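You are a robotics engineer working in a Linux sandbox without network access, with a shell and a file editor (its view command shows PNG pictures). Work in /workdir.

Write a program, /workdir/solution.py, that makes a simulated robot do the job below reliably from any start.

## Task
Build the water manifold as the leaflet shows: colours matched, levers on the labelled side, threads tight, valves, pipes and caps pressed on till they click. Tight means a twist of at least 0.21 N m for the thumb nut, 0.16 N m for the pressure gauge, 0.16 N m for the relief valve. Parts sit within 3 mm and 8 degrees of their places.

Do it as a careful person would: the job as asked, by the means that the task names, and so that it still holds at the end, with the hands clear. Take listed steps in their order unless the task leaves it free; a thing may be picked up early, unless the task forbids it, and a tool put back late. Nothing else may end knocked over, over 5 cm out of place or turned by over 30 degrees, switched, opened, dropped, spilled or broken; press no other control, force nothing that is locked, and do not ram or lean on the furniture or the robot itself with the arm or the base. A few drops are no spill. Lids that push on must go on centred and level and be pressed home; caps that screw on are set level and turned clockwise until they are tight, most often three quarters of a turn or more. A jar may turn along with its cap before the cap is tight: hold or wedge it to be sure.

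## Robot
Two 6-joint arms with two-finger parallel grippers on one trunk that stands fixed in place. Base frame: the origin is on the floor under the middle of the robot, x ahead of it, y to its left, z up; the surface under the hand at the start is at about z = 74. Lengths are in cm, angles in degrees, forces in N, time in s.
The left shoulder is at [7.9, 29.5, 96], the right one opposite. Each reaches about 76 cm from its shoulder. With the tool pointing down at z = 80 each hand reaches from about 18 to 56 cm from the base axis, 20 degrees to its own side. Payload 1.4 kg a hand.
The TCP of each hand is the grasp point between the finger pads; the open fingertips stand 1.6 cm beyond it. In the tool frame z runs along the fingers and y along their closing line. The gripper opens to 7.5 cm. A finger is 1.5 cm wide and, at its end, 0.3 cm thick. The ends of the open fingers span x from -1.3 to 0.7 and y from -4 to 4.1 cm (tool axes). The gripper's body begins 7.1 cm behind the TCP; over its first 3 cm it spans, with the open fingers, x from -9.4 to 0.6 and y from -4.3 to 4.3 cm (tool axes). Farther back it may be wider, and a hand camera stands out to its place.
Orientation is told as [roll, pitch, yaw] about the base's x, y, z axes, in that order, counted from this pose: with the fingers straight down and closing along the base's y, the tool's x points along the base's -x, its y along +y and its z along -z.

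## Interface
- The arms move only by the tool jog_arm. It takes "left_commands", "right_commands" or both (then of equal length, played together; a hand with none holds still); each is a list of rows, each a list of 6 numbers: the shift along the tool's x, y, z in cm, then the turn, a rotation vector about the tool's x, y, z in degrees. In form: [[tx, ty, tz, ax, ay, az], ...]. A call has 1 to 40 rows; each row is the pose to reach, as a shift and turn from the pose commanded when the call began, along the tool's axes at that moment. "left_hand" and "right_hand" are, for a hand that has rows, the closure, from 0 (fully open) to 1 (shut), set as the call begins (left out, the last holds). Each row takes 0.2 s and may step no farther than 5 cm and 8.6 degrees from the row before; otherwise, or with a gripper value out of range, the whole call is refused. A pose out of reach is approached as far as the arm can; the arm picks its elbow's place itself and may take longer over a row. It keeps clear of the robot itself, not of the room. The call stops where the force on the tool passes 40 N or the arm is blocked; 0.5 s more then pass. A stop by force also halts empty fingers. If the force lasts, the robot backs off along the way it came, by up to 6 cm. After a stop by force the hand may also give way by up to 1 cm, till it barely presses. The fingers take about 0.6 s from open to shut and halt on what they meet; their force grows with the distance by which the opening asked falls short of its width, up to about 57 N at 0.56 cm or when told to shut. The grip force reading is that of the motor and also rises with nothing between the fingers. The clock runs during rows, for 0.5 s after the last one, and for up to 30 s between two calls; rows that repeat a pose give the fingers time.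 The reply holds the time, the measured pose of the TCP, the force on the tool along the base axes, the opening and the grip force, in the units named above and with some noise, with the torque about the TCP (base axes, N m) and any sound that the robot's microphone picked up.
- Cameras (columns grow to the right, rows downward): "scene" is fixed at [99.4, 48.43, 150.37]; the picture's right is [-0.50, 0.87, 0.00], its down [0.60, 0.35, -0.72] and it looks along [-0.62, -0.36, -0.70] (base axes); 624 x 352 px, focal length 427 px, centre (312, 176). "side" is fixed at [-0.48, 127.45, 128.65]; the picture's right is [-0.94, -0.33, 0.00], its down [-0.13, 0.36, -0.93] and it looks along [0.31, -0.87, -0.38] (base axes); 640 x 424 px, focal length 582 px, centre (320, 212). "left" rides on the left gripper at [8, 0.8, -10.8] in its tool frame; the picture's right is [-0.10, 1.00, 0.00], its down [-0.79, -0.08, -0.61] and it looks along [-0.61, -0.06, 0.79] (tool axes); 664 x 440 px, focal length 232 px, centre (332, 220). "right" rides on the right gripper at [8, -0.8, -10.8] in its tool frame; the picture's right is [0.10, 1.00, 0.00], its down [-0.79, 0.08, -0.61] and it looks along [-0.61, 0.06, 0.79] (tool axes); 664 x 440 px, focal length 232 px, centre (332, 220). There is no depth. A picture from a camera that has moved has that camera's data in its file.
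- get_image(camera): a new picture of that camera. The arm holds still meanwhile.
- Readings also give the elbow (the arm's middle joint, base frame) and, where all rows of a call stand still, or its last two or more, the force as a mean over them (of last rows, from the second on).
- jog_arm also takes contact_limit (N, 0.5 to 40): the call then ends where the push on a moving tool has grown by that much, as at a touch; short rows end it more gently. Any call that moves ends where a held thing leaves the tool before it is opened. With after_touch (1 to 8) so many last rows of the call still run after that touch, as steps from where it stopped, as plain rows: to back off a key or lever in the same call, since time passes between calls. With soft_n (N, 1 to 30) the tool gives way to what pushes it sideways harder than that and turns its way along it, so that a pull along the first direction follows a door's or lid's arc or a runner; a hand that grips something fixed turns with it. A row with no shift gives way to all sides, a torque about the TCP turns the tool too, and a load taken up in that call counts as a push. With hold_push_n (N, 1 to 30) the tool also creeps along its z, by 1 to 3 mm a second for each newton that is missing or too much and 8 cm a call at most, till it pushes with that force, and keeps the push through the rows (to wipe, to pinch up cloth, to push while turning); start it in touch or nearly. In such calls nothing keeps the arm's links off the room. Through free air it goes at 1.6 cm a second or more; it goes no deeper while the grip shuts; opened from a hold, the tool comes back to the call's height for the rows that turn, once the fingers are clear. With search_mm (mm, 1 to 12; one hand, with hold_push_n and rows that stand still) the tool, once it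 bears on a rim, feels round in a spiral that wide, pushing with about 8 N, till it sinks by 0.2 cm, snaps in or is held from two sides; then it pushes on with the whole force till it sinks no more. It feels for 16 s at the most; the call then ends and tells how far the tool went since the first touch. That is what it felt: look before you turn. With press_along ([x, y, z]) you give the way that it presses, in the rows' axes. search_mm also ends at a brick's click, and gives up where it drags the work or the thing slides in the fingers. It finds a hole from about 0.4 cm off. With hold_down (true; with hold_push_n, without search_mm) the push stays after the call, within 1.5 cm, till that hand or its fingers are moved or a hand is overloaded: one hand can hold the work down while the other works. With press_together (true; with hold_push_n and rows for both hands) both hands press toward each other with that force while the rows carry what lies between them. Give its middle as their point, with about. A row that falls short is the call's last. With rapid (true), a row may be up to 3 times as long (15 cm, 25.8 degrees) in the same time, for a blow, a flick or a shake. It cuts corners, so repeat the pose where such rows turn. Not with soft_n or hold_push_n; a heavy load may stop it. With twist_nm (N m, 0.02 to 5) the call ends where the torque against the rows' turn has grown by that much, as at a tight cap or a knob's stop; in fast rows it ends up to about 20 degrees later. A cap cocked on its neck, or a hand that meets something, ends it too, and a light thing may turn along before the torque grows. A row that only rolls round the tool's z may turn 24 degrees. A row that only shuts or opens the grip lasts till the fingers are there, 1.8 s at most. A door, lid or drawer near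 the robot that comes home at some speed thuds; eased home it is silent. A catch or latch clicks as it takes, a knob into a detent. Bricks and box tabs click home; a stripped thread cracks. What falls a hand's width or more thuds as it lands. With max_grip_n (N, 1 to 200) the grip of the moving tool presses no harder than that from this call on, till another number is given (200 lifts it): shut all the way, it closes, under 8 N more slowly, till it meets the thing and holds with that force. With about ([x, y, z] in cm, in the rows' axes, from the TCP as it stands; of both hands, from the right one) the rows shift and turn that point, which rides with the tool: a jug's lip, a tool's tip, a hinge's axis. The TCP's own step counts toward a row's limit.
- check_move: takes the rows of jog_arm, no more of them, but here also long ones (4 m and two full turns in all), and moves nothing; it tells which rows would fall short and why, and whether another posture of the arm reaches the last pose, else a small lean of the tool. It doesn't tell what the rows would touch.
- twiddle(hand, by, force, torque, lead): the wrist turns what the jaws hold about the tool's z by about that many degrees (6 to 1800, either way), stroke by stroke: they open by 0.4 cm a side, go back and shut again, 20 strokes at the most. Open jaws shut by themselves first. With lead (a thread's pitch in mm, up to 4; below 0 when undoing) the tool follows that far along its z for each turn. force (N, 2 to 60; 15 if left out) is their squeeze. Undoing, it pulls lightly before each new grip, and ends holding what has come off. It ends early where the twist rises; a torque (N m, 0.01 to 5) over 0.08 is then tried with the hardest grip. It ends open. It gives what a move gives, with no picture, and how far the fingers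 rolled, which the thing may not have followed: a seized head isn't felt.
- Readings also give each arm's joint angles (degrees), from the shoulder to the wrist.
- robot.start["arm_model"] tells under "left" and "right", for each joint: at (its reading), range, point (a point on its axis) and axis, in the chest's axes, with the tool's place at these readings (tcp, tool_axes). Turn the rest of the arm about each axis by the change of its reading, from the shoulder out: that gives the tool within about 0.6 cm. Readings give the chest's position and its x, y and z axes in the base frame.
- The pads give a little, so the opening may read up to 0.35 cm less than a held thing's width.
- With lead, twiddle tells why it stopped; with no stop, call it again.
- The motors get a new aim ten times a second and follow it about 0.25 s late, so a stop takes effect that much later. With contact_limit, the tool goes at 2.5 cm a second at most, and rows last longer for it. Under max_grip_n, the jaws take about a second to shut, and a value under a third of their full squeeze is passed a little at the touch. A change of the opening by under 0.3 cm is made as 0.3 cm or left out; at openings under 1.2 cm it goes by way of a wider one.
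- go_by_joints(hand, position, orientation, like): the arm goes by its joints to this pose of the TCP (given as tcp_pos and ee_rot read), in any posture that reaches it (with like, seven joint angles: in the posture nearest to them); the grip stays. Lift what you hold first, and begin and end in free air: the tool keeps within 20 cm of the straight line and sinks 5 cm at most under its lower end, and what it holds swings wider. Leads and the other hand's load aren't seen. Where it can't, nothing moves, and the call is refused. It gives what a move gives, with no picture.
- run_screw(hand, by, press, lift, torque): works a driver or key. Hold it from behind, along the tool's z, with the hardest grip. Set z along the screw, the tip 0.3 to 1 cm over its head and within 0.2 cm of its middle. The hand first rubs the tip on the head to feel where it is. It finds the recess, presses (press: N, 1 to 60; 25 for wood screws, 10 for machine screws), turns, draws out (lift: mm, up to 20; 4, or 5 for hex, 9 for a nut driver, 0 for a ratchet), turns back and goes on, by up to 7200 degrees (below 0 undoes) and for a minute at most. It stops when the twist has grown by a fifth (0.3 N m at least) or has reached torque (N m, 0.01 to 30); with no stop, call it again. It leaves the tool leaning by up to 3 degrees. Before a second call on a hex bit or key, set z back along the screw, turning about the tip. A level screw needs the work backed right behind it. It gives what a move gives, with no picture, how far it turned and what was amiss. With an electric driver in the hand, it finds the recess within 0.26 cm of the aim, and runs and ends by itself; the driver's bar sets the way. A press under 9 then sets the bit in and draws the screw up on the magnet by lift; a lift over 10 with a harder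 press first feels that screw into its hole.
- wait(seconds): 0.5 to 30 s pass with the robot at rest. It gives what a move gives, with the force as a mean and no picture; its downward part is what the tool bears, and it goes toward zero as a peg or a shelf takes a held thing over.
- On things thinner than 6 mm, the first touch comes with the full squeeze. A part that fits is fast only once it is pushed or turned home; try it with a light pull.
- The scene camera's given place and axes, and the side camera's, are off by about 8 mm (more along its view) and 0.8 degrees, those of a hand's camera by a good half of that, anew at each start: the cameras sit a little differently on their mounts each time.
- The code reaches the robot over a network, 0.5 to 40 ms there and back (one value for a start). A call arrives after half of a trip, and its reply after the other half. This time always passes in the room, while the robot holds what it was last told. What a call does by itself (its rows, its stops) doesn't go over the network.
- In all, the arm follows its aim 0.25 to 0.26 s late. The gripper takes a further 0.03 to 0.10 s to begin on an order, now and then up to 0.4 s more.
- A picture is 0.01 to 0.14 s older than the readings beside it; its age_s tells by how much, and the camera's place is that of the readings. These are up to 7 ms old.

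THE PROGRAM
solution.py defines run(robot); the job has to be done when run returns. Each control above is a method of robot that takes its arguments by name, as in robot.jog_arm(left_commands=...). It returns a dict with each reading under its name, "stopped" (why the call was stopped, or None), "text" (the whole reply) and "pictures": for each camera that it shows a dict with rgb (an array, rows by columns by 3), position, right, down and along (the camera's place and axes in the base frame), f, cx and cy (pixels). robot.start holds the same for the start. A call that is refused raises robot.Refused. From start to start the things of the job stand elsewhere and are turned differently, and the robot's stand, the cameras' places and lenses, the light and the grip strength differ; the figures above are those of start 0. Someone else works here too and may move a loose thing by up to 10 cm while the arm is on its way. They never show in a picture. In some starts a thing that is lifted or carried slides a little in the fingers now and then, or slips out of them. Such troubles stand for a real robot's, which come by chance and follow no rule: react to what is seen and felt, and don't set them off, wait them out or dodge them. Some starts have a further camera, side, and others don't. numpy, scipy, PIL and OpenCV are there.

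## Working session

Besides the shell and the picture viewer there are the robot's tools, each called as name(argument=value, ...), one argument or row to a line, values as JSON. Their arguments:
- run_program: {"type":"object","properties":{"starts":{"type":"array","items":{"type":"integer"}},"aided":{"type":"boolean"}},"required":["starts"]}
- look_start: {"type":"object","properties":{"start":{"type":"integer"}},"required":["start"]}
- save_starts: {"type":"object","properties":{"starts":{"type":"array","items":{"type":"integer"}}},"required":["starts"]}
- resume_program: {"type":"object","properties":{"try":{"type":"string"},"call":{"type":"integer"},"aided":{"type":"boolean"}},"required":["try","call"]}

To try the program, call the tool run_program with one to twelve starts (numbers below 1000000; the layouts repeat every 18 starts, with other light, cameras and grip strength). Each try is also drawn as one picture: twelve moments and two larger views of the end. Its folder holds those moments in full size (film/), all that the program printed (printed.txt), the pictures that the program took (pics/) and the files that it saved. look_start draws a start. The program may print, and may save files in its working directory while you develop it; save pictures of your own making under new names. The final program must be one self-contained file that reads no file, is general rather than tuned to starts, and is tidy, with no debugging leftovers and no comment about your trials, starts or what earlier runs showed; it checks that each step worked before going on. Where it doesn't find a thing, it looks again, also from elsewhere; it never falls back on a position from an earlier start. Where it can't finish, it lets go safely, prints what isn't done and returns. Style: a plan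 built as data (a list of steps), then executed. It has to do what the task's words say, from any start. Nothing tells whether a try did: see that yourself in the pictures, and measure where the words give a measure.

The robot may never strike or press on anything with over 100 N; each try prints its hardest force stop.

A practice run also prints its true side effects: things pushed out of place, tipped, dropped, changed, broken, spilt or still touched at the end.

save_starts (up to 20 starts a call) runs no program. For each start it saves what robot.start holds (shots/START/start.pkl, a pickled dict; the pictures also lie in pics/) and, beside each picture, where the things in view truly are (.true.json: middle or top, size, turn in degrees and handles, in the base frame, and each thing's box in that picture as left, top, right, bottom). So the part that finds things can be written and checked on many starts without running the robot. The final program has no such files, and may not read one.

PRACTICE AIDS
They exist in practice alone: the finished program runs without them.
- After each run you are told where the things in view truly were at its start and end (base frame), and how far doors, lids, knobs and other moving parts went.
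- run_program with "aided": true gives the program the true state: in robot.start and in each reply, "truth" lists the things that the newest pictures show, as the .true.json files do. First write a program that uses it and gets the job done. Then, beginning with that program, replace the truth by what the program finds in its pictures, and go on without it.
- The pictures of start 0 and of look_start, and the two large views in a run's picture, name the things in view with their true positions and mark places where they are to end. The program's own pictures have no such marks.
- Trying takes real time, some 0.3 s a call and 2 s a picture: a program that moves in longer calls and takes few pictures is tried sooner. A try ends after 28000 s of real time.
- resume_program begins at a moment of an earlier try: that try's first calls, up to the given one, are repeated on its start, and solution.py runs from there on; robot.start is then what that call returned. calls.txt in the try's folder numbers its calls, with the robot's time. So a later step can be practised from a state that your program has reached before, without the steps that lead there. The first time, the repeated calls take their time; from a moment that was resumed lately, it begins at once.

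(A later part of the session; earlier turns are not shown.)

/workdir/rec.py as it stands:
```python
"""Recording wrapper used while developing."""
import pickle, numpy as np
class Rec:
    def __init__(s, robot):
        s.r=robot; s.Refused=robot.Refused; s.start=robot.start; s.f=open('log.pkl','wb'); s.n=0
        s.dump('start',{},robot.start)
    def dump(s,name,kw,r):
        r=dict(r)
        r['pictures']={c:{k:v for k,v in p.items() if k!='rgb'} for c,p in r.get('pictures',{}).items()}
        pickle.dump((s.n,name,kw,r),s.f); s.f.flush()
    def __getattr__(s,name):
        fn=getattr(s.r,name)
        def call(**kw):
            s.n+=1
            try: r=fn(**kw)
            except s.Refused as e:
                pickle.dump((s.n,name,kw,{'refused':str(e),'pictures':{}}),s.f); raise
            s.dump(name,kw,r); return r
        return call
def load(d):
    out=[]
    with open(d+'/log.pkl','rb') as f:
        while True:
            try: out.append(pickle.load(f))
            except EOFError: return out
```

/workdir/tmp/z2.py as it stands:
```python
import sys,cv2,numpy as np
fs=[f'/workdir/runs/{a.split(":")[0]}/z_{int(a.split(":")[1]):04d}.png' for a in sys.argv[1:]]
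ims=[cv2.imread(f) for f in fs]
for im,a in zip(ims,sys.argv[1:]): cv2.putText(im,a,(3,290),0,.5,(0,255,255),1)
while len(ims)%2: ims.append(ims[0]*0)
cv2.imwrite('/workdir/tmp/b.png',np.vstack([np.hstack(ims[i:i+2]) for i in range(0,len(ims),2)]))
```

```bash
cd /workdir && ./py tmp/z2.py 031_start73:946 031_start73:1183 031_start73:1287 031_start73:1304; W=150 ./lg 031_start73 1284 1706 "track\|rivals\|step" | awk '!/stroke/ || NR%4==0' | tail -42
```

```text
[1412] found relief valve [27.22 2.99 75.5 ] 0.11 0.63 0.67
[1412] survey 8 missing [] trays {1: array([-0.37, -8.43, 31.84]), -1: array([-0.37, -2.93, -32.91])}
[1412] carry relief valve [27.22 2.99 75.5 ] 0.11 l w5.58 -6>6 stop[28. 31.]
[1426] down [-0.11 0.07 -0.02 -0. -0.02 0.06] open 7.5 F[0. -0. 0.]
[1427] shut 5.58 5.58 [-0.22 -0.04 0.22 0.02 -0.06 0.12]
[1431] held 78 0.67 [-0.03 0.32 -0.05 -0.03 -0. -0. ] | other 58 [0.04 1.16 -0.08 -0.22 -0. 0.32] 5.58
[1434] held 64 0.56 [0.02 0.1 0.03 -0.03 0. 0.02] | other 53 [0.17 0.29 -0.18 -0.26 -0. 0.36] 5.58
[1443] sink [-0.04 -0.48 0.58 0.08 0.04 0.05] push 0.5 F[3. 0. 6.] 
[1446] carry relief valve [26.76 33.44 75.74] 0.11 l w2.75 -39>45 stop[25. 9.]u
[1456] down [0.02 0.3 -0.03 -0.05 -0.03 0.04] open 5.36 F[1. 1. -1.]
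[1457] shut 2.69 2.75 [-0.07 0.42 -0.04 -0.07 -0.05 0.07]
[1461] held 33 0.57 [-0.02 0.03 0. 0. -0.01 -0.02] | other 15 [0.13 -9.4 -0.06 -0.1 -0.01 -0.11] 2.69
[1465] held 41 0.68 [0.04 0.03 -0.03 0.01 -0. -0. ] | other 54 [0.08 6.11 -0.03 0.39 -0. 0.38] 2.69
[1475] sink [-1.44 0.76 0.42 0.01 -0.28 0. ] push 0.55 F[-1. 2. 1.] 
[1476] sink [-1.44 0.68 0.57 0.08 -0.38 -0.02] push 0.49 F[1. 2. 1.] 
[1479] carry relief valve [24.7 8.51 76.79] 1.0 r w2.75 -5>-5
[1488] down [-0.4 -0.08 0.15 0.01 0. 0.06] open 5.36 F[1. 1. 0.]
[1489] shut 2.65 2.75 [-0.18 -0.11 0.06 0.01 0.03 0.14]
[1493] held 73 0.87 [-0.05 0.75 -0.26 -0.06 0.01 -0.05] | other 54 [-0.26 -3.2 -0.05 -0.49 0.04 0.12] 2.65
[1496] held 67 0.78 [0.07 0.09 -0.26 -0.04 -0. 0.04] | other 60 [-0.05 -2.69 -0.17 -0.32 0.02 0.15] 2.65
[1496] mount 200 329 [0.59 0.08 -0.08 0.09 -0.08 0.17]
[1500] held 71 0.82 [-0.17 0.32 -0.17 0.01 0.02 0.02] | other 71 [-0.18 1.09 -0.17 0.04 0.02 0.06] 2.65
[1500] mount 175 327 [0.45 0.13 -0.07 0.08 -0.09 0.09]
[1560] held 72 0.83 [0.14 0.13 -0.32 -0. -0.01 0.01] | other 63 [0.08 -2.51 -0.23 -0.24 -0. 0.08] 2.65
[1560] mount 212 347 [0.7 0.13 -0.03 0.08 -0.1 0.15]
[1564] held 68 0.78 [-0.21 0.07 -0.08 -0. 0.02 0.01] | other 64 [-0.05 -2.61 -0.1 -0.24 0.01 0.07] 2.65
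[1564] mount 185 329 [0.62 -0.07 -0.14 0.08 -0.11 0.18]
[1621] held 75 0.87 [0.26 -0.15 -0.4 -0.03 -0.02 -0.01] | other 64 [0.14 -2.83 -0.24 -0.26 -0. 0.05] 2.65
[1621] mount 207 343 [0.68 0.11 -0.11 0.1 -0.1 0.14]
[1625] held 61 0.7 [0.31 0.16 -0.28 0.02 -0.03 -0.01] | other 60 [0.06 -2.75 -0.2 -0.22 0. 0.03] 2.65
[1625] mount 193 326 [-0.05 0.21 -0.05 0.05 -0.04 -0.08]
[1674] sink [0.34 -0.37 -0.05 0.01 0.54 0.64] push 0.76 F[2. 1. 6.] 
[1676] held 71 0.81 [0.26 0.36 -0.11 0. -0.02 -0.02] | other 69 [0.14 1.18 -0.21 0.01 -0.01 0.05] 2.65
[1676] is in? [-0.01 -0.66 0.04 0.03 0.53 0.65]
[1677] screw from -50 to 100 opening 4.35 height 0.65
[1678] stroke 100 [-0.73 -0.22 0.74 -0.02 -0.1 0.09] [0.1 0.18 0.09] 2.65 F[-0. -4. 0.] None 
[1686] stroke 700 [-0.71 -0.12 0.74 -0. -0.1 -0.04] [0.17 0.12 0.07] 2.65 F[2. -0. -0.] None 
[1692] !! right stopped in row 20 (right hand): the torque grew by the amount asked [-0.4 0.3 0.5]
[1692] stroke 1078 [-0.42 -0.09 -0. 0.01 0.01 0.02] [-0.02 0.09 -0.24] 2.65 F[-0. 0. 0.] 28 
[1701] tighten [0.24 0.26 0.32 0.21 0.23 0.49 0.58] friction 0.07500000000000001 [-0.17 0.3 4.62 -0. -0.08 0.07] 
[1706] inspect [78, 75, 43] 102 [-3.05 -1.77 -0. 0.01 0.05 0.18] mount 182 335 
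[1706] checkpoint == valve 1 sim 2323.5
```

View /workdir/tmp/b.png

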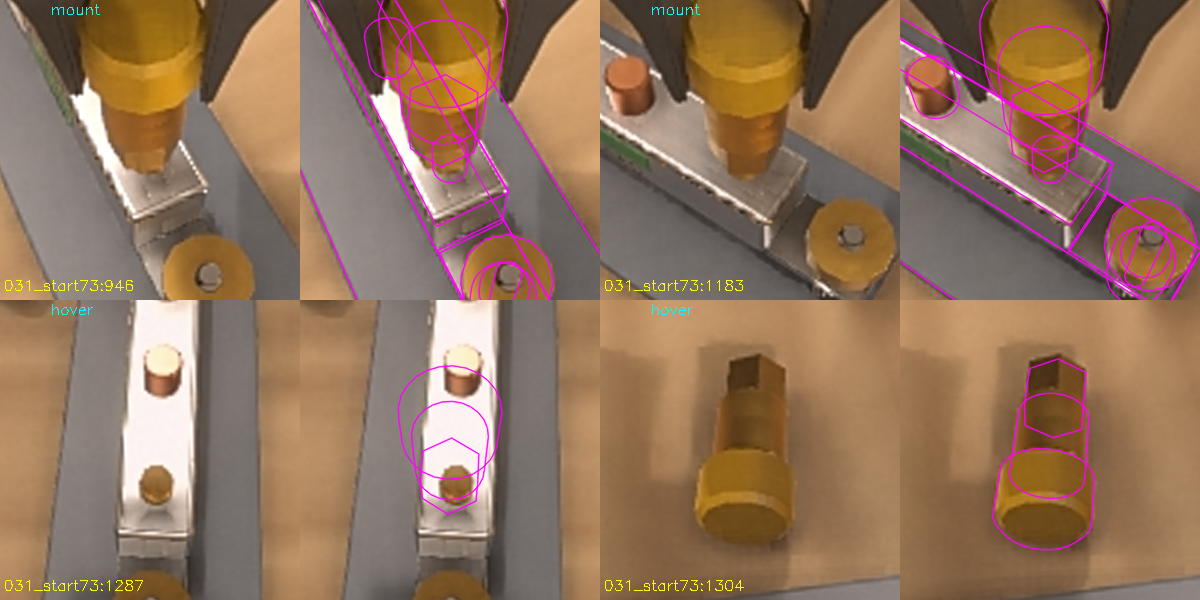

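```bash
cd /workdir && for s in 73 75 77 78 79 81 82 83 84 86 87 89; do echo "== $s"; awk '/checkpoint == bar/{f=1} /checkpoint == thumb/{f=0} f&&/inspect/' runs/031_start$s/dbg.txt | cut -c1-170; done; W=170 ./lg 031_start73 100 833 | grep "inspect\|mount\|checkpoint\|is in"
```

```text
== 73
[245]   inspect [623, 631, 70] 870 [ 0.16 -0.19  0.15 -0.07 -0.13  0.14] mount 129 140 T(-1.3 -0.1 3.1 t0 y-90)
== 75
[251]   inspect [558, 558, 68] 918 [ 0.1  -0.32 -0.12 -0.05 -0.12  0.1 ] mount 133 143 T(-1.3 -0.1 3.1 t0 y-90)
== 77
[385]   inspect [619, 617, 91] 931 [ 0.06 -0.13 -0.2  -0.1   0.1   0.08] mount 133 148 T(-1.3 0.1 3.1 t0 y-90)
== 78
[247]   inspect [663, 666, 105] 916 [-0.01 -0.16 -0.07 -0.1   0.1   0.11] mount 140 156 T(-1.3 0.1 3.1 t0 y-90)
== 79
[274]   inspect [628, 594, 73] 921 [ 0.04 -0.34  0.01 -0.11  0.1   0.07] mount 156 169 T(-1.3 0.1 3.1 t0 y-90)
== 81
[294]   inspect [662, 667, 80] 888 [ 0.13 -0.15  0.08 -0.13 -0.12  0.14] mount 131 141 T(-1.3 -0.1 3.1 t0 y-90)
== 82
[352]   inspect [563, 560, 77] 940 [ 0.25 -0.27 -0.05 -0.05 -0.07  0.09] mount 135 150 T(-1.3 0.0 3.1 t0 y-90)
== 83
[274]   inspect [710, 638, 98] 991 [-0.07 -0.31 -0.14 -0.1   0.09  0.07] mount 155 182 T(-1.3 0.1 3.1 t0 y-90)
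== 84
[310]   inspect [636, 638, 78] 933 [-0.02 -0.56  0.02 -0.08  0.08  0.08] mount 135 146 T(-1.3 0.1 3.1 t0 y-90)
== 86
[279]   inspect [599, 584, 75] 950 [ 0.02 -0.28 -0.24 -0.08  0.1   0.08] mount 155 175 T(-1.3 0.1 3.1 t0 y-90)
== 87
[320]   inspect [682, 683, 80] 905 [ 0.04 -0.34 -0.16 -0.08 -0.09  0.12] mount 145 170 T(-1.2 -0.1 3.1 t0 y-90)
== 89
[305]   inspect [700, 700, 89] 923 [-0.1  -0.37 -0.02 -0.06  0.1   0.05] mount 126 155 T(-1.3 0.1 3.1 t0 y-90)
[120] checkpoint prepared real 190 cpu 20
[120] checkpoint == spacer at the inlet end sim 177.8
[138] mount 54 54 [-0.05 0.17 0.15 -0.12 0.02 -0.11]
[141] mount 55 56 [0.01 0.13 0. -0.12 -0. -0.08]
[154] is in? [0.09 0.2 0.23 0.11 -0.03 0.18]
[160] inspect [52, 54, 54] 52 [0.28 0.82 -0. 0.01 -0.02 0.24] mount 52 53 T(0.0 15.1 0.9 t0 y19)
[160] checkpoint == spacer at the far end sim 233.3
[176] mount 187 194 [0.48 -0.34 0.04 0.25 0.13 -0.09]
[179] mount 183 194 [0.42 -0.36 -0. 0.2 0.13 -0.06]
[192] is in? [0.07 -0.05 0.06 0.14 -0.1 0.23]
[198] inspect [29, 32, 12] 52 [0.39 -0.6 0. 0.03 -0. 0.08] mount 173 187 T(0.0 -15.3 0.9 t0 y101)
[198] checkpoint == bar sim 281.1
[219] mount 130 144 [0.11 0.04 0.03 -0.13 0.05 0.17]
[226] mount 130 146 [0.13 0.02 -0.02 -0.08 0.02 0.19]
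[239] is in? [1.04 -0.8 0.06 0.06 -0.13 0.22]
[245] inspect [623, 631, 70] 870 [0.16 -0.19 0.15 -0.07 -0.13 0.14] mount 129 140 T(-1.3 -0.1 3.1 t0 y-90)
[245] checkpoint == thumb nut at the inlet end sim 335.8
[267] mount 199 351 [-0.37 0.45 0.01 0.21 -0.11 0.05]
[270] mount 215 357 [-0.54 0.2 -0.03 0.22 -0.06 0.07]
[278] is in? [0.13 0.38 -0.17 -0.05 -0.03 0.71]
[376] !! left stopped in row 6 (left hand): the torque grew by the amount asked [2.2 0.4 0.1]
[393] !! left stopped in row 4 (left hand): the torque grew by the amount asked [0.9 0.6 0.5]
[409] !! left stopped in row 4 (left hand): the torque grew by the amount asked [2.7 0.6 -0.1]
[426] !! left stopped in row 4 (left hand): the torque grew by the amount asked [2. -0.3 -0.1]
[443] !! left stopped in row 5 (left hand): the torque grew by the amount asked [2.1 -0.5 -0.2]
[460] !! left stopped in row 5 (left hand): the torque grew by the amount asked [3. 0.5 -0.1]
[478] !! left stopped in row 4 (left hand): the torque grew by the amount asked [2.5 0.6 -0.2]
[495] !! left stopped in row 4 (left hand): the torque grew by the amount asked [3.4 0.3 1.4]
[516] inspect [41, 42, 27] 65 [-0.48 -1.1 -0. -0.04 0.02 0.01] mount 220 349 T(0.0 15.2 3.5 t0 y-84)
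[516] checkpoint == thumb nut at the far end sim 730.6
[535] mount 201 302 [0.42 0.25 0.11 0.08 0.3 0.05]
[541] mount 193 308 [0.5 0.14 -0.07 0. 0.24 0.06]
[555] is in? [-0.33 -0.03 -0.81 0.15 -0. 0.62]
[593] !! left stopped in row 7 (left hand): the torque grew by the amount asked [5.4 -8. 0.7]
[607] !! left stopped in row 7 (left hand): the torque grew by the amount asked [3.2 -2.8 1.6]
[697] !! left stopped in row 7 (left hand): the torque grew by the amount asked [2.9 -4.8 0.2]
[711] !! left stopped in row 7 (left hand): the torque grew by the amount asked [-2.3 3. 1. ]
[727] inspect [39, 26, 12] 44 [-0.02 0.09 -0. -0. 0. 0.07] mount 167 316 T(0.2 -15.2 3.5 t0 y-10)
[727] checkpoint == pressure gauge sim 1101.0
[776] mount 306 471 [-0.16 0.75 0.61 -0.14 0.27 0.15]
[781] mount 315 491 [-0.15 0.85 0.62 -0.11 0.31 0.16]
[787] is in? [-0.25 -0.36 0.1 0.13 -0.04 0.53]
[803] !! left stopped in row 20 (left hand): the torque grew by the amount asked [-0.8 0.4 0.2]
[819] inspect [123, 124, 99] 174 [0.15 -0.39 0. -0. -0.03 0.17] mount 366 536 
[819] checkpoint == relief valve sim 1286.2
[833] checkpoint == relief valve sim 1306.3
```

```bash
cd /workdir && cat tmp/st3.py tmp/st4.py; cat src/30_vision.py | sed -n 95,228p
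```

```text
import glob,re,sys
pat=sys.argv[1]
for run in sorted(glob.glob('runs/02[68]_start*')+glob.glob('runs/03*_start*')):
    L=open(run+'/dbg.txt').read().split('\n'); idx=[i for i,l in enumerate(L) if ' carry ' in l or 'checkpoint' in l]+[len(L)]
    for a,b in zip(idx,idx[1:]):
        l=L[a]
        if ' carry ' not in l or not re.search(pat,l) or 'stop' in l or 'SHOVE' in l: continue
        B=L[a:b]; g=re.search(r'([\d.-]+) ([lr]) w(\S+) (\S+)>(\S+)',l)
        if abs(int(g[5]))<int(sys.argv[2]): continue
        steps=[x for x in B if ' step ' in x]; T=[re.search(r'T\((\S+) (\S+) (\S+) t(\d+)',x) for x in steps]; T=[t for t in T if t]
        held=[re.search(r'held (\d+) (\S+)',x).groups() for x in B if re.search(r'held \d',x)]; w=[x.split()[-2 if 0 else 2] for x in B if ' shut ' in x]
        tr=[x[x.index('TROUBLE')+8:][:60] for x in B if 'TROUBLE' in x]
        print(run[5:8],run[-2:],l.split()[0],l.split()[2],g[2],g[3],g[4]+'>'+g[5],'shut',*w,'held',' '.join(h[0]+'/'+h[1] for h in held[:3]),'| steps',len(steps),'tilt',T and (T[0][4],T[-1][4]),'thud' if any('thud' in x for x in B) else '',*tr)
import glob,re,sys,collections
S=collections.defaultdict(list)
for run in sorted(sum([glob.glob(f'runs/{r}_start*') for r in sys.argv[1:]],[])):
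    L=open(run+'/dbg.txt').read().split('\n'); idx=[i for i,l in enumerate(L) if ' carry ' in l or 'checkpoint' in l]+[len(L)]
    if any('DROP' in l for l in L): continue
    for a,b in zip(idx,idx[1:]):
        l=L[a]
        if ' carry ' not in l or 'stop' in l or 'SHOVE' in l: continue
        g=re.search(r'carry (.*?) \[.*? ([lr]) w(\S+) (\S+)>(\S+)',l); B=L[a:b]
        n=sum(' step ' in x for x in B)
        if n: S[g[1].split()[-1]+('' if 'relief' not in g[1] else 'R'),abs(int(g[5]))>35].append(n)
for k,v in sorted(S.items()): print(k,len(v),sorted(v)[len(v)//2],sorted(v)[-12:])
        return unit(np.concatenate([flat, np.ones(flat.shape[:-1] + (1,))], -1) @ self.camera[:3, :3].T)

    def at_height(self, pixels, height):
        rays = self.rays(pixels)
        return self.origin + rays * (height - self.origin[2]) / np.minimum(rays[..., 2:], -1e-3)

    def inside(self, pixels, border=2):
        return ((pixels > border) & (pixels < self.extent - border)).all(-1)

    @staticmethod
    def sample(image, pixels):
        """The image's values at a two-dimensional array of pixels."""
        grid = (pixels - 0.5).astype(np.float32)
        return cv2.remap(image.astype(np.float32, copy=False), grid, None, cv2.INTER_LINEAR, borderMode=cv2.BORDER_REPLICATE)


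def wood_colour(shots):
    """The usual colour of the table before the robot."""
    points = np.c_[tuple(combinations(np.arange(24, 52, 0.5), np.arange(-45, 45, 0.5), [TABLE]))]
    rgb = np.vstack([shot.sample(shot.rgb, shot.project(points[shot.shows(points)])[None])[0] for shot in shots])
    return np.median(rgb[rgb[:, 0] >= min(1.3, np.median(rgb[:, 0] / (rgb[:, 2] + 1))) * rgb[:, 2]], 0)


def outline(shot, solids, frame, others, spacing):
    """Points on a thing's visible colour edges: place on the thing, pixel, normal, colours inside and outside."""
    points, normals = [np.zeros((0, 3))], [np.zeros((0, 2))]
    for solid in solids:
        corners = shot.ahead(apply(frame, solid.corners))
        if not len(corners):
            continue
        hull = cv2.convexHull(shot.project(corners).astype(np.float32), returnPoints=False)[:, 0]
        ring = corners[np.r_[hull, hull[0]]]
        steps, depths = np.diff(shot.project(ring), axis=0), shot.depth(ring)
        run = np.r_[0, np.cumsum(np.linalg.norm(steps, axis=1))]
        along = np.arange(spacing / 2, run[-1], spacing)
        side = np.searchsorted(run, along) - 1
        share = (along - run[side]) / (run[side + 1] - run[side])
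        share = share * depths[side] / (share * depths[side] + (1 - share) * depths[side + 1])
        points.append(ring[side] + share[:, None] * (ring[side + 1] - ring[side]))
        normals.append(unit(steps[side] @ [[0, -1], [1, 0]]))
    points, normals = np.vstack(points), np.vstack(normals)
    pixels = shot.project(points)
    keep = shot.inside(pixels, 4) & (shot.depth(points) > shot.NEAR + 0.5)
    points, pixels, normals = points[keep], pixels[keep], normals[keep]
    count = len(points)
    rays = shot.rays(np.vstack([pixels - 0.4 * normals, pixels + 0.8 * normals, pixels + 3 * normals,
                                pixels - 3 * normals]))
    own_depth, own = cast([(solids, frame)], shot.origin, rays[:2 * count])
    other_depth, other = cast(others, shot.origin, rays)
    distance = np.linalg.norm(points - shot.origin, axis=1)
    outer = np.where(own_depth[count:] < other_depth[count:2 * count], own[count:], other[count:2 * count])
    keep = (own_depth[:count] < distance + 0.3) & (own_depth[count:] > distance - 0.3) & (outer != own[:count])
    keep &= own[:count] != SHINY
    keep &= (other_depth.reshape(4, -1) > distance).all(0) & (own_depth[:count] > distance - 1.5)
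    return apply(inverse(frame), points[keep]), pixels[keep], normals[keep], own[:count][keep], outer[keep]


def find_edges(shot, pixels, normals, inner, outer, reach):
    """How far along each normal the picture turns from the inner colour to the outer; NaN where it does not."""
    offsets = np.arange(-reach - 3, reach + 3.01, 0.5)
    lines = pixels[:, None] + offsets[None, :, None] * normals[:, None]
    rows = np.arange(len(pixels))
    rgb = ndimage.gaussian_filter1d(shot.sample(shot.rgb, lines), 1.2, axis=1)
    chance = ndimage.uniform_filter1d(shot.odds_at(inner[:, None], lines), 4, axis=1)
    fits = np.roll(chance, 4, 1) * (1 - np.roll(chance, -3, 1))
    step = np.roll(rgb, -4, 1) - np.roll(rgb, 4, 1)
    step[inner == GREY] = shot.palette.wood * shot.palette.wood.sum() - 1  # blind to the plate's dark, warm sides
    slope = np.maximum((np.gradient(rgb, axis=1) * unit(step)).sum(-1), 0)
    peaks = (slope >= np.roll(slope, 1, 1)) & (slope > np.roll(slope, -1, 1)) & (abs(offsets) <= reach)
    score = peaks * fits * np.minimum(slope / (0.03 * rgb.max(-1) + 2), 1.5) * shot.inside(lines, 3)
    best = (score * (1 - 0.4 * (offsets / reach) ** 2)).argmax(1).clip(1, len(offsets) - 2)
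    before, peak, after = slope[rows, best - 1], slope[rows, best], slope[rows, best + 1]
    found = offsets[best] + 0.25 * (before - after) / np.minimum(before - 2 * peak + after, -1e-6)
    return np.where(score[rows, best] > 0.12, found, np.nan)


@dataclass
class Fit:
    frame: np.ndarray
    information: np.ndarray
    hits: int
    total: int

    @property
    def share(self):
        return self.hits / max(self.total, 1)


def refine(shots, solids, frame, spread, others=(), reaches=(6, 4, 2.5, 1.5), spacing=2.0):
    """Fits a thing's pose to its edges. The spread is the covariance of the twist from the given pose."""
    prior, stiffness = frame, np.linalg.inv(spread + 1e-10 * np.eye(6))
    information, hits, total = np.zeros((6, 6)), 0, 0
    for reach in reaches:
        marks, total = [], 0
        for shot in shots:
            points, pixels, normals, inner, outer = outline(shot, solids, frame, [*others, *shot.fingers()], spacing)
            total += len(points)
            if len(points):
                offsets = find_edges(shot, pixels, normals, inner, outer, reach)
                good = np.isfinite(offsets)
                marks.append((shot, points[good], (pixels + offsets[:, None] * normals)[good], normals[good]))
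        if sum(len(mark[1]) for mark in marks) < 8:
            return Fit(frame, np.zeros((6, 6)), 0, total)
        for scale in max(reach / 4, 0.4) * np.array([3, 1.5, 1, 1]):
            misses, slopes = map(np.concatenate, zip(*(edge_misses(frame, *mark) for mark in marks)))
            weights = 1 / (1 + (misses / scale) ** 2) ** 2 / scale ** 2 * min(spacing / 6, 1)
            information = slopes.T @ (slopes * weights[:, None])
            pull = slopes.T @ (weights * misses) + stiffness @ twist_between(frame, prior)
            frame = nudged(frame, np.linalg.solve(information + stiffness, pull))
        hits = int((abs(misses) < 0.8).sum())
    return Fit(frame, information, hits, total)


def edge_misses(frame, shot, points, pixels, normals):
    """How far the found edges lie from the model's, in pixels, and how a twist of the thing changes that."""
    world = apply(frame, points)
    local = (world - shot.origin) @ shot.camera[:3, :3]
    flat = local[:, :2] / local[:, 2:]
    push = shot.focal / local[:, 2:] * np.c_[normals, -(normals * flat).sum(1)] @ shot.camera[:3, :3].T
    misses = ((pixels - shot.centre - shot.focal * flat) * normals).sum(1)
    return misses, np.c_[np.cross(world - frame[:3, 3], push), push]


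def carried(covariance, start, end):
    """A twist's covariance about one point, told about another."""
    change = np.eye(6)
    change[3:, :3] = np.cross(np.eye(3), end - start).T
    return change @ covariance @ change.T


def spreads(tilt, spin, across, up):
    return np.diag([tilt * DEG, tilt * DEG, spin * DEG, across, across, up]) ** 2
```

```bash
cd /workdir && ./py tmp/st4.py 031 030; ./py - <<'E'
import cv2,numpy as np
rows=[]
for n in (1179,1183):
    im=cv2.imread(f'runs/031_start73/z_{n:04d}.png')
    rows.append(np.hstack([cv2.resize(im[40:240,x:x+200],None,fx=2,fy=2,interpolation=cv2.INTER_CUBIC) for x in (50,350)]))
cv2.imwrite('tmp/b.png',np.vstack(rows))
E
```

```text
('bar', False) 21 7 [7, 7, 7, 7, 7, 7, 7, 8, 8, 8, 8, 8]
('cap', False) 61 5 [6, 6, 6, 6, 6, 7, 11, 12, 36, 43, 91, 94]
('gauge', False) 21 6 [6, 6, 6, 7, 7, 8, 11, 13, 15, 23, 25, 35]
('nut', False) 43 7 [20, 21, 21, 21, 21, 22, 29, 37, 38, 45, 97, 166]
('pipe', False) 59 6 [7, 9, 11, 13, 14, 16, 16, 16, 19, 28, 73, 115]
('pipe', True) 20 13 [9, 11, 13, 15, 25, 32, 33, 44, 61, 61, 123, 155]
('sleeve', False) 40 6 [6, 6, 6, 7, 7, 8, 9, 10, 10, 11, 34, 106]
('sleeve', True) 2 9 [8, 9]
('valve', False) 79 6 [7, 8, 9, 9, 12, 13, 14, 16, 16, 18, 21, 27]
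('valveR', False) 22 17 [15, 17, 18, 19, 24, 28, 28, 39, 42, 77, 152, 168]
```

View /workdir/tmp/b.png

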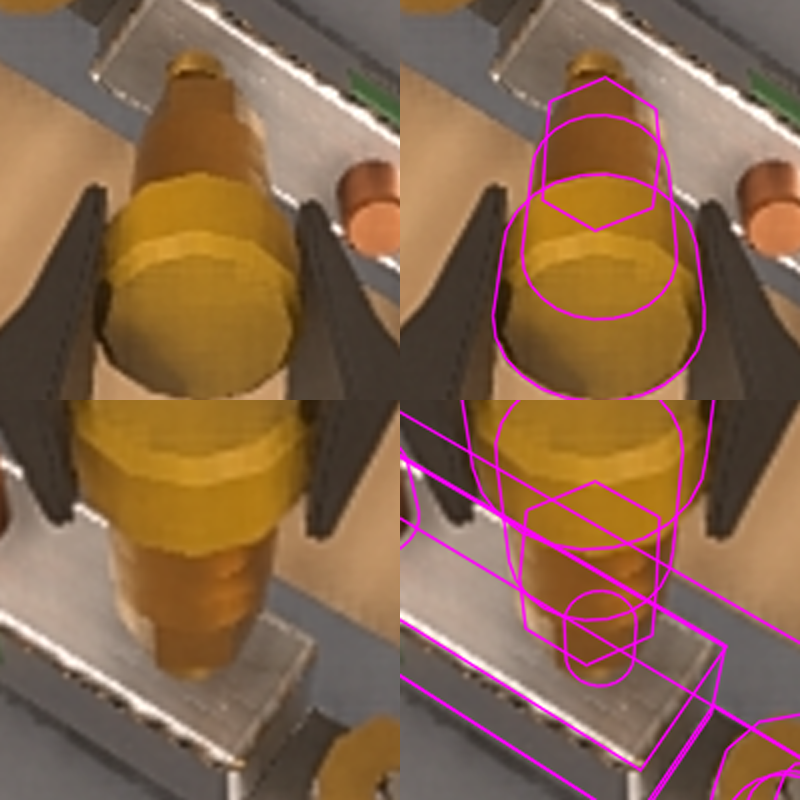

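```bash
cd /workdir && sed -n 1675,1678p runs/031_start73/calls.txt | cut -c1-300; ls runs/0[23]*/log.pkl | wc -l; cat > tmp/st7.py <<'E'
import glob,re,sys,numpy as np
np.set_printoptions(precision=2,suppress=True)
for run in sorted(glob.glob('runs/028_start*')+glob.glob('runs/03*_start*')):
    L=open(run+'/dbg.txt').read().split('\n'); idx=[i for i,l in enumerate(L) if ' carry ' in l or 'checkpoint' in l]+[len(L)]
    if any('DROP' in l for l in L): continue
    for a,b in zip(idx,idx[1:]):
        l=L[a]
        if ' carry ' not in l or not re.search(sys.argv[1],l) or 'stop' in l or 'SHOVE' in l: continue
        B=L[a:b]; g=re.search(r'([lr]) w(\S+) (\S+)>(\S+)',l)
        V=lambda x,k=1:np.array(re.findall(r'\[([^\]]*)\]',x)[k].split(),float)
        isin=[V(x) for x in B if 'is in?' in x]; st=[V(x) for x in B if ' stroke ' in x]; ins=[V(x) for x in B if ' inspect ' in x and 0]
        m=[V(x) for x in B if re.search(r'\]\s+mount ',x) and 'inspect' not in x]; steps=[V(x,2) for x in B if ' step ' in x]
        ins=[V(x,2) for x in B if ' inspect ' in x]; held=[re.search(r'held (\d+) (\S+)',x).groups() for x in B if re.search(r'held \d',x)]
        if isin and st: print(run[5:8],run[-2:],g[1],g[4].rjust(3),'n',str(len(steps)).rjust(3),'in',isin[-1][3:],'axis',isin[-1][3:5]+st[-1][3:5],'touch',steps[min(5,len(steps)-1)][5],'mount',m[-1][3:],'insp',ins and ins[0][:2],held[-1])
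E
./py tmp/st7.py relief
```

```text
1675 2217.8 s wait
1676 2217.8 s get_image
1677 2218.7 s jog_arm
1678 2223.8 s jog_arm
31
030 52 r  -5 n  11 in [0.13 0.04 0.54] axis [0.13 0.09] touch 1.25 mount [-0.15 -0.05  0.13] insp [-1.5 -0. ] ('45', '0.52')
030 53 r  -5 n   6 in [0.14 0.2  0.67] axis [-0.27 -0.06] touch 0.68 mount [-0.1   0.07  0.09] insp [-1.66 -0.7 ] ('72', '0.81')
030 55 r   0 n  28 in [0.02 0.32 0.59] axis [-0.27  0.02] touch 1.24 mount [0.08 0.01 0.01] insp [-2.37 -0.67] ('60', '0.71')
030 56 r -20 n   5 in [ 0.16 -0.05  0.71] axis [0.22 0.01] touch 0.84 mount [0.54 0.14 0.07] insp [-1.41 -0.65] ('58', '0.57')
030 57 r   0 n   6 in [0.15 0.05 0.54] axis [-0.08  0.03] touch 0.57 mount [0.04 0.02 0.05] insp [-1.79  0.22] ('56', '0.67')
030 59 r  -5 n  17 in [-0.09  0.25  0.57] axis [-0.14  0.19] touch 1.26 mount [ 0.12  0.04 -0.01] insp [-2.52 -1.21] ('58', '0.68')
030 61 r -25 n   6 in [0.02 0.2  0.74] axis [ 0.74 -0.28] touch 0.85 mount [0.1  0.07 0.14] insp [-0.89 -0.89] ('62', '0.56')
030 63 r   0 n  39 in [0.32 0.21 0.41] axis [-0.03  0.09] touch 1.09 mount [-0.06  0.    0.06] insp [-2.34 -0.1 ] ('56', '0.65')
030 69 r -10 n   7 in [0.29 0.16 0.49] axis [-0.05  0.14] touch 1.05 mount [-0.14  0.08  0.17] insp [-2.34  0.11] ('45', '0.51')
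031 73 r   0 n  77 in [-0.1  -0.09  0.9 ] axis [-0.29  0.46] touch 0.98 mount [0.15 0.12 0.35] insp [] ('32', '0.39')
031 73 r  -5 n 152 in [0.03 0.53 0.65] axis [0.04 0.54] touch 1.16 mount [ 0.05 -0.04 -0.08] insp [-3.05 -1.77] ('71', '0.81')
031 75 r  -5 n  24 in [0.27 0.08 0.35] axis [0.25 0.09] touch 0.99 mount [0.08 0.07 0.11] insp [-2.41  1.12] ('38', '0.42')
031 77 r  -5 n  15 in [-0.03  0.23  0.54] axis [0.03 0.28] touch 1.18 mount [0.16 0.01 0.05] insp [-1.23 -0.75] ('75', '0.8')
031 79 r -25 n   7 in [0.18 0.21 0.58] axis [0.52 0.2 ] touch 1.23 mount [-0.05  0.08  0.09] insp [-1.22  0.31] ('56', '0.54')
031 81 r   0 n   6 in [0.22 0.25 0.52] axis [-0.16  0.18] touch 0.67 mount [ 0.19 -0.04  0.13] insp [-0.74  0.46] ('75', '0.87')
031 82 r   0 n  19 in [0.19 0.08 0.41] axis [-0.02  0.11] touch 1.04 mount [-0.02 -0.01  0.07] insp [-0.98 -0.03] ('51', '0.59')
031 83 r -20 n  13 in [0.25 0.36 0.6 ] axis [0.38 0.19] touch 1.19 mount [ 0.13 -0.01  0.12] insp [-1.49  0.76] ('42', '0.45')
031 84 r -15 n  18 in [-0.04  0.05  0.51] axis [0.18 0.07] touch 1.11 mount [0.31 0.04 0.1 ] insp [-2.22  0.18] ('63', '0.6')
031 86 r -15 n  42 in [0.19 0.32 0.51] axis [0.28 0.06] touch 1.12 mount [-0.07 -0.01  0.18] insp [-2.18 -0.45] ('43', '0.47')
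031 87 r -10 n  28 in [0.12 0.3  0.58] axis [-0.03  0.14] touch 1.25 mount [ 0.15 -0.03  0.08] insp [-2.01 -0.29] ('44', '0.49')
031 89 r  -5 n   6 in [0.21 0.31 0.54] axis [-0.27  0.05] touch 0.57 mount [ 0.02 -0.02  0.04] insp [-2.03 -0.63] ('64', '0.7')
```

```bash
cd /workdir && ./py tmp/st7.py gauge | cut -c1-110; ls -la runs/008_start0/saved.pkl runs/01[01]*/saved.pkl 2>&1 | head -5; cat tmp/yaw.py
```

```text
ls: cannot access 'runs/008_start0/saved.pkl': No such file or directory
-rw-r--r-- 1 agent agent 31573972 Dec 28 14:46 runs/010_start1/saved.pkl
-rw-r--r-- 1 agent agent 36835744 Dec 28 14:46 runs/010_start26/saved.pkl
-rw-r--r-- 1 agent agent 36835744 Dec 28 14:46 runs/010_start7/saved.pkl
-rw-r--r-- 1 agent agent 36835744 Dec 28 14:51 runs/011_start21/saved.pkl
import rec,sys,glob
for run in sorted(sum([glob.glob(f'runs/{r}') for r in sys.argv[1:]],[])):
    last={}; out=[]
    steps=[(int(l.split()[0][1:-1]),' '.join(l.split()[3:5])) for l in open(run+'/dbg.txt') if 'checkpoint ==' in l]
    try: L=rec.load(run)
    except Exception as e: print(run,e); continue
    for n,name,kw,r in L:
        for t in (r.get('truth') or []) if isinstance(r,dict) else []:
            if 'lever' in t['name'] and 79.7<t['foot_top_z'][0]<80.1:
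                k=t['name'][:1]
                if k not in last or abs(last[k]-t['yaw'])>2.5: out.append(f"{k}{t['yaw']:.0f}@{n}({[s for m,s in steps if m<n][-1]})"); last[k]=t['yaw']
    print(run[5:],*out)Traceback (most recent call last):
  File "/workdir/tmp/st7.py", line 12, in <module>
    m=[V(x) for x in B if re.search(r'\]\s+mount ',x) and 'inspect' not in x]; steps=[V(x,2) for x in B if ' step ' in x]
                                                                                      ~^^^^^
  File "/workdir/tmp/st7.py", line 10, in <lambda>
    V=lambda x,k=1:np.array(re.findall(r'\[([^\]]*)\]',x)[k].split(),float)
                            ~~~~~~~~~~~~~~~~~~~~~~~~~~~~~^^^
IndexError: list index out of range
```

```bash
cd /workdir && sed -i 's/steps=\[V(x,2) for x in B if . step . in x\]/steps=[V(x,2) for x in B if "    step [" in x]/' tmp/st7.py && ./py tmp/st7.py gauge | cut -c1-120; for s in 75 83 87; do echo == $s; awk '/checkpoint == valve 1/{f=1} /checkpoint == valve 2/{f=0} f' runs/031_start$s/dbg.txt | grep -v "step\|sink\|press\|rivals" | sed 's/  */ /g' | cut -c1-150 | tail -17; done;  grep -n "T(.*" runs/031_start87/dbg.txt | tail -0
```

```text
030 52 r -20 n  35 in [ 0.   -0.27  0.74] axis [ 0.36 -0.01] touch 1.38 mount [-0.06 -0.21 -0.15] insp [0.76 0.93] ('94'
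030 53 r -25 n   5 in [-0.08  0.08  0.6 ] axis [-0.17  0.36] touch 0.9 mount [-0.46 -0.01  0.06] insp [0.47 0.19] ('107'
030 55 l   0 n   6 in [0.02 0.04 0.56] axis [-0.08  0.25] touch 0.8 mount [-0.26 -0.03  0.03] insp [ 0.43 -0.26] ('106',
030 56 l -20 n  23 in [ 0.12 -0.25  0.47] axis [-0.18 -0.11] touch 1.1 mount [0.14 0.02 0.18] insp [ 0.54 -0.34] ('114',
030 57 r   0 n  11 in [-0.02  0.05  0.6 ] axis [-0.02 -0.05] touch 1.34 mount [0.25 0.05 0.05] insp [ 0.79 -0.98] ('116'
030 59 l   0 n   5 in [ 0.01 -0.03  0.7 ] axis [-0.22  0.23] touch 0.73 mount [ 0.04 -0.04  0.09] insp [ 0.54 -0.77] ('1
030 61 l -20 n   6 in [ 0.01 -0.04  0.62] axis [-0.12 -0.2 ] touch 0.67 mount [-0.05 -0.05  0.12] insp [ 0.54 -0.42] ('1
030 63 r -15 n  13 in [-0.1   0.18  0.64] axis [0.13 0.29] touch 1.29 mount [ 0.18 -0.01  0.02] insp [ 0.71 -0.04] ('102
030 69 r -30 n   6 in [ 0.14 -0.07  0.71] axis [-0.05 -0.16] touch 0.7 mount [-0.07  0.08 -0.01] insp [ 0.85 -0.51] ('10
031 73 l   5 n   5 in [ 0.13 -0.04  0.53] axis [-0.26  0.29] touch 0.59 mount [-0.11  0.31  0.16] insp [ 0.15 -0.39] ('1
031 75 r   0 n  15 in [-0.01  0.04  0.67] axis [-0.2   0.09] touch 1.34 mount [0.15 0.09 0.01] insp [ 0.71 -0.49] ('102'
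031 77 l  -5 n   5 in [-0.09 -0.05  0.64] axis [-0.27  0.16] touch 0.66 mount [ 0.11 -0.03  0.11] insp [ 0.96 -0.62] ('1
031 78 l -15 n   6 in [0.06 0.07 0.55] axis [-0.1 -0.1] touch 0.73 mount [ 0.05 -0.05  0.14] insp [ 0.88 -0.46] ('99', '
031 79 l -20 n   7 in [0.11 0.   0.56] axis [ 0.11 -0.12] touch 1.04 mount [-0.01 -0.05  0.06] insp [0.73 0.29] ('118', 
031 81 r -15 n   6 in [-0.03 -0.07  0.76] axis [ 0.12 -0.11] touch 0.74 mount [-0.03  0.05  0.02] insp [0.51 1.71] ('103
031 82 r   0 n   5 in [ 0.21 -0.02  0.61] axis [-0.17  0.18] touch 0.63 mount [-0.04  0.1   0.05] insp [ 0.82 -1.22] ('1
031 83 l -25 n   7 in [0.08 0.08 0.52] axis [ 0.16 -0.23] touch 0.91 mount [0.29 0.19 0.13] insp [ 0.26 -0.14] ('106', '
031 84 l -15 n   5 in [-0.   -0.16  0.58] axis [-0.19 -0.09] touch 0.73 mount [-0.26 -0.02  0.05] insp [ 1.33 -0.07] ('9
031 86 l -35 n   8 in [ 0.03 -0.07  0.57] axis [ 0.17 -0.18] touch 1.13 mount [0.01 0.03 0.05] insp [0.34 0.2 ] ('69', '
031 87 r -30 n  25 in [-0.28  0.14  0.73] axis [0.11 0.05] touch 1.35 mount [0.09 0.13 0.1 ] insp [ 0.83 -0.24] ('93', '
031 89 r -25 n   5 in [-0.12  0.15  0.61] axis [-0.2   0.52] touch 0.84 mount [-0.18 -0.01  0.01] insp [0.53 0.21] ('98'
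== 75
[837] down [ 0.14 -0.11 -0.26 -0.03 0. 0.04] open 6.1 F[ 0. -0. 1.]
[838] shut 3.47 3.49 [-0.14 0.02 -0.09 -0.04 -0.16 0.17]
[842] held 105 0.69 [-0.48 -0.07 0.11 -0.01 -0. -0.01] | other 104 [-0.33 -0.13 0.16 -0.01 -0.01 -0.01] 3.47
[845] held 100 0.66 [-1.43 -0.01 -0.91 -0.03 -0.01 0.05] | other 107 [-12.43 0.16 -8.9 -0.02 -0.01 0.04] 3.47
[856] carry blue lever valve [32.07 29.56 76.9 ] 1.0 l w3.42 -5>-5
[859] track blue lever valve 0.87 0.76 91 [-0.09 0.07 -0.39 0.16 -0.17 0.07]
[865] track blue lever valve 0.86 0.77 192 [-0.11 0.05 0.14 -0.01 -0. -0.02]
[870] down [-0.1 -0.12 0.1 -0.02 0.03 0.08] open 6.03 F[-4. 0. 2.]
[871] shut 3.43 3.42 [-0.1 -0.22 0.09 -0.02 0.01 0.07]
[875] held 87 0.75 [-0.19 -0.12 -0.27 -0.02 0.02 0.01] | other 85 [-0.23 -0.42 -0.46 -0.03 0.02 0.01] 3.43
[878] held 32 0.27 [ 0. 0.09 1.41 0.01 -0. -0.01] | other 77 [ 0.54 -1.12 10.13 0.08 0.01 0.45] 3.43
[878] mount 280 438 [ 0.06 -0.07 -0.04 0.17 0.09 0.1 ]
[882] held 77 0.61 [-0.22 -0.07 -1.9 0.01 0.02 -0.02] | other 52 [ 0.34 -9.63 -1.29 -0.51 -0.02 -0.19] 3.43
[882] mount 248 425 [0.17 0.21 0.07 0.17 0.13 0.18]
[903] is in? [-0.49 -0.28 -0.06 0.01 -0.04 1.01]
[903] most push 42
[920] inspect [67, 52, 42] 104 [-0.87 -0.21 2.28 0.02 0.01 0.02] mount 300 508 T(-0.6 6.6 5.9 t0 y-81)
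== 83
[905] down [-0.12 0.21 0.23 0.05 0.06 -0. ] open 6.1 F[1. 1. 2.]
[906] shut 3.44 3.49 [ 0.18 0.2 0.45 0.07 0.15 -0. ]
[910] held 74 0.76 [ 2.26 0.07 -2.09 0.01 0.01 0.01] | other 67 [ 2.21 13.81 -2.15 0.92 -0.01 0.71] 3.44
[913] held 71 0.72 [ 0.33 0.19 -0.28 0.04 0. -0. ] | other 38 [ 0.08 19.88 -0.06 1.07 0. 1.03] 3.44
[925] carry blue lever valve [39.01 30.11 76.9 ] 1.0 l w3.42 -15>-15
[928] track blue lever valve 0.89 0.78 104 [-0.05 0.02 1.28 0.08 0.74 -0.08]
[936] track blue lever valve 0.83 0.69 196 [ -0.06 -0. -11.39 0.03 -0.01 -0.02]
[945] down [-0.05 -0.08 -0.38 0.07 -0.01 0.08] open 6.03 F[2. 0. 0.]
[946] shut 3.44 3.42 [0.04 0.09 0. 0.1 0.03 0.11]
[950] held 89 0.66 [0.17 0.3 1.97 0. 0.07 0.02] | other 97 [-2.47 0.86 -7.76 -0. 0.07 0.04] 3.44
[953] held 80 0.59 [-0.05 -0.27 1.02 -0.02 0.02 0. ] | other 82 [-0.31 -0.4 -0.07 -0.03 0.02 -0. ] 3.44
[953] mount 193 354 [ 0.1 0.4 0.4 -0.1 -0.02 0.16]
[959] held 73 0.54 [ 0.84 0.1 2.57 0. -0. 0. ] | other 69 [ 0.06 -0.13 -0.67 -0.03 -0.01 0.03] 3.44
[959] mount 210 394 [ 0.28 0.3 0.36 -0.15 -0.04 0.22]
[970] is in? [-0.51 -0.41 -0.59 0.11 0.04 0.88]
[970] most push 42
[987] inspect [53, 45, 42] 109 [-0.45 0.49 -3.93 0.01 0.01 -0.04] mount 256 464 T(-0.7 6.6 5.9 t0 y-74)
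== 87
[1100] down [-0.03 -0.46 -0.27 -0.05 -0. 0.04] open 6.1 F[-0. -0. -1.]
[1101] shut 3.43 3.49 [ 0.05 -0.3 -0.27 -0.08 0.01 -0.04]
[1105] held 53 0.55 [ 0.56 0.11 -0.78 0.03 0.02 0.06] | other 51 [ 7.98 6.5 -8.77 0.27 0.01 0.74] 3.43
[1108] held 66 0.69 [ 0.02 0.64 -0.49 0.05 0.03 0.06] | other 65 [ 0.74 2.41 -0.77 0.1 0.01 0.27] 3.43
[1120] carry blue lever valve [38.46 30.38 76.9 ] 1.0 l w3.42 -10>-10
[1123] track blue lever valve 0.88 0.85 102 [-0.08 -0.08 0.18 -0.05 -0.13 0.09]
[1129] track blue lever valve 0.82 0.81 206 [-0.03 -0.04 -0.28 -0. 0.01 0.02]
[1131] down [-0.12 0.2 -0.3 -0.01 -0.07 0.02] open 6.03 F[ 2. -0. 0.]
[1132] shut 3.43 3.42 [-0.02 0.2 -0.25 -0.03 -0.1 0.02]
[1136] held 99 0.82 [-0.25 -0.11 -1.49 -0.06 0.01 -0.01] | other 103 [-0.18 1.06 -0.67 -0.09 0.01 0.1 ] 3.43
[1139] held 91 0.76 [-0.14 -0.37 -0.15 -0.04 0.01 0.03] | other 92 [ 0.04 -1.24 0.21 -0.08 0.01 0.03] 3.43
[1139] mount 251 396 [0.02 0.42 0.25 0.26 0.09 0.13]
[1143] held 88 0.75 [-0.09 -0.36 0.16 -0.03 0. 0.02] | other 87 [ 0.1 0.2 1.05 -0.09 -0.01 0.11] 3.43
[1143] mount 244 414 [0.33 0.46 0.14 0.21 0.05 0.15]
[1151] is in? [-0.58 0.07 0.67 -0.03 -0.06 0.59]
[1151] most push 42
[1167] inspect [85, 86, 53] 105 [-0.7 -0.66 0.06 0.01 0. 0.07] mount 313 469 T(-0.5 6.6 5.9 t0 y-90)
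```

```bash
cd /workdir && ls -la runs/0[23]*/log.pkl | awk '$5>20e6{print $9}' | tr '\n' ' '; ./py tmp/yaw.py '028_start*' '030_start*' 2>&1 | grep "@" | cut -c1-260; awk '/checkpoint == valve 2/{f=1} /checkpoint == cap 1/{f=0} f' runs/031_start87/dbg.txt | grep "carry\|!!\|held up\|TROUBLE\|inspect" | sed 's/  */ /g' | cut -c1-140
```

```text
028_start42 b-89@775(valve 1) r-87@858(valve 2) w-88@908(valve 3) g-88@1031(valve 4)
028_start43 b-83@819(valve 1)
028_start44 b-91@1061(valve 1) r-90@1182(valve 2) w-90@1243(valve 3)
028_start48 b-89@1136(valve 1) r-90@1250(valve 2) w-90@1299(valve 3) g-89@1459(valve 4)
028_start50 b-89@961(valve 1) r-89@1054(valve 2) w-89@1104(valve 3) g-90@1194(valve 4)
[1167] carry red lever valve [57.8 39.76 75.18] -0.0 l w5.0 -18>-18 stop[41. 33.]
[1209] carry red lever valve [38.72 30.92 75.57] 0.0 l w3.49 -40>50 stop[35. 9.]u
[1246] carry red lever valve [35.33 8.33 76.5 ] 1.0 l w2.34 -20>-20
[1309] inspect [109, 112, 64] 138 [0.8 0.96 0.52 0.03 0.03 0.04] mount 428 720 T(-0.5 2.1 5.9 t1 y-89)
[1309] carry white lever valve [60.2 32.84 75.41] 0.0 l w3.49 -45>45 stop[31. 9.]u
[1349] carry white lever valve [30.71 8.3 76.5 ] 1.0 r w2.34 -15>-15
[1400] inspect [60, 33, 32] 120 [-0.33 0.09 8.98 -0. -0. 0.03] mount 468 684 T(-0.6 -2.4 5.9 t0 y-90)
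[1403] inspect [101, 39, 76] 159 [-0.39 -0.18 1.3 -0.03 0.01 0.04] mount 431 727 T(-0.6 -2.4 5.9 t0 y-90)
[1403] carry green lever valve [45.35 42.64 77.15] 1.0 l w2.34 0>0 stop[31. -0.]u
[1437] carry green lever valve [30.67 -0.82 76.5 ] 1.0 r w2.34 -15>-15
[1486] inspect [73, 71, 64] 122 [-0.08 0.01 4.36 -0.01 -0. 0.04] mount 466 674 T(-0.6 -6.9 5.9 t0 y-90)
[1486] carry blue pipe [ 55.57 -38.55 74.92] 0.04 r w6.9 -20>-5 stop[31. 3.]
[1522] carry blue pipe [30.54 -0.45 74.92] 0.03 r w1.8 -43>45 stop[29. -6.]u
[1552] carry blue pipe [28.96 -6.07 77.45] 1.0 l w1.8 -20>-20
[1609] inspect [82, 47, 36] 86 [ 0.04 -0.24 -0. 0. -0. -0.02] mount 307 535 T(0.0 6.6 9.4 t0 y-119)
[1609] carry red pipe [ 35.94 -50.16 74.92] 0.03 r w1.8 -2>-2 stop[ 30. -10.]
[1647] carry red pipe [29.09 -6.29 75.08] 0.03 l w1.8 -43>45 stop[37. 31.]u
[1694] carry red pipe [36.37 29.79 77.85] 1.0 l w1.8 -20>-20
[1745] inspect [58, 36, 26] 87 [ 0.34 0.03 -0. -0. -0.02 -0.08] mount 351 585 T(0.0 2.1 9.4 t0 y-29)
[1745] carry white pipe [ 48.61 -25.02 77.86] 1.0 r w1.8 -20>-20
[1790] inspect [67, 46, 26] 82 [ 0.54 -0.24 0. -0. -0.01 0.03] mount 361 584 T(-0.1 -2.4 9.4 t0 y-60)
[1790] carry green pipe [ 48.24 -36.14 77.88] 1.0 r w1.8 -20>-20
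[1845] inspect [58, 53, 28] 84 [-0.81 0.27 0. 0.02 -0.01 -0.03] mount 362 569 
```

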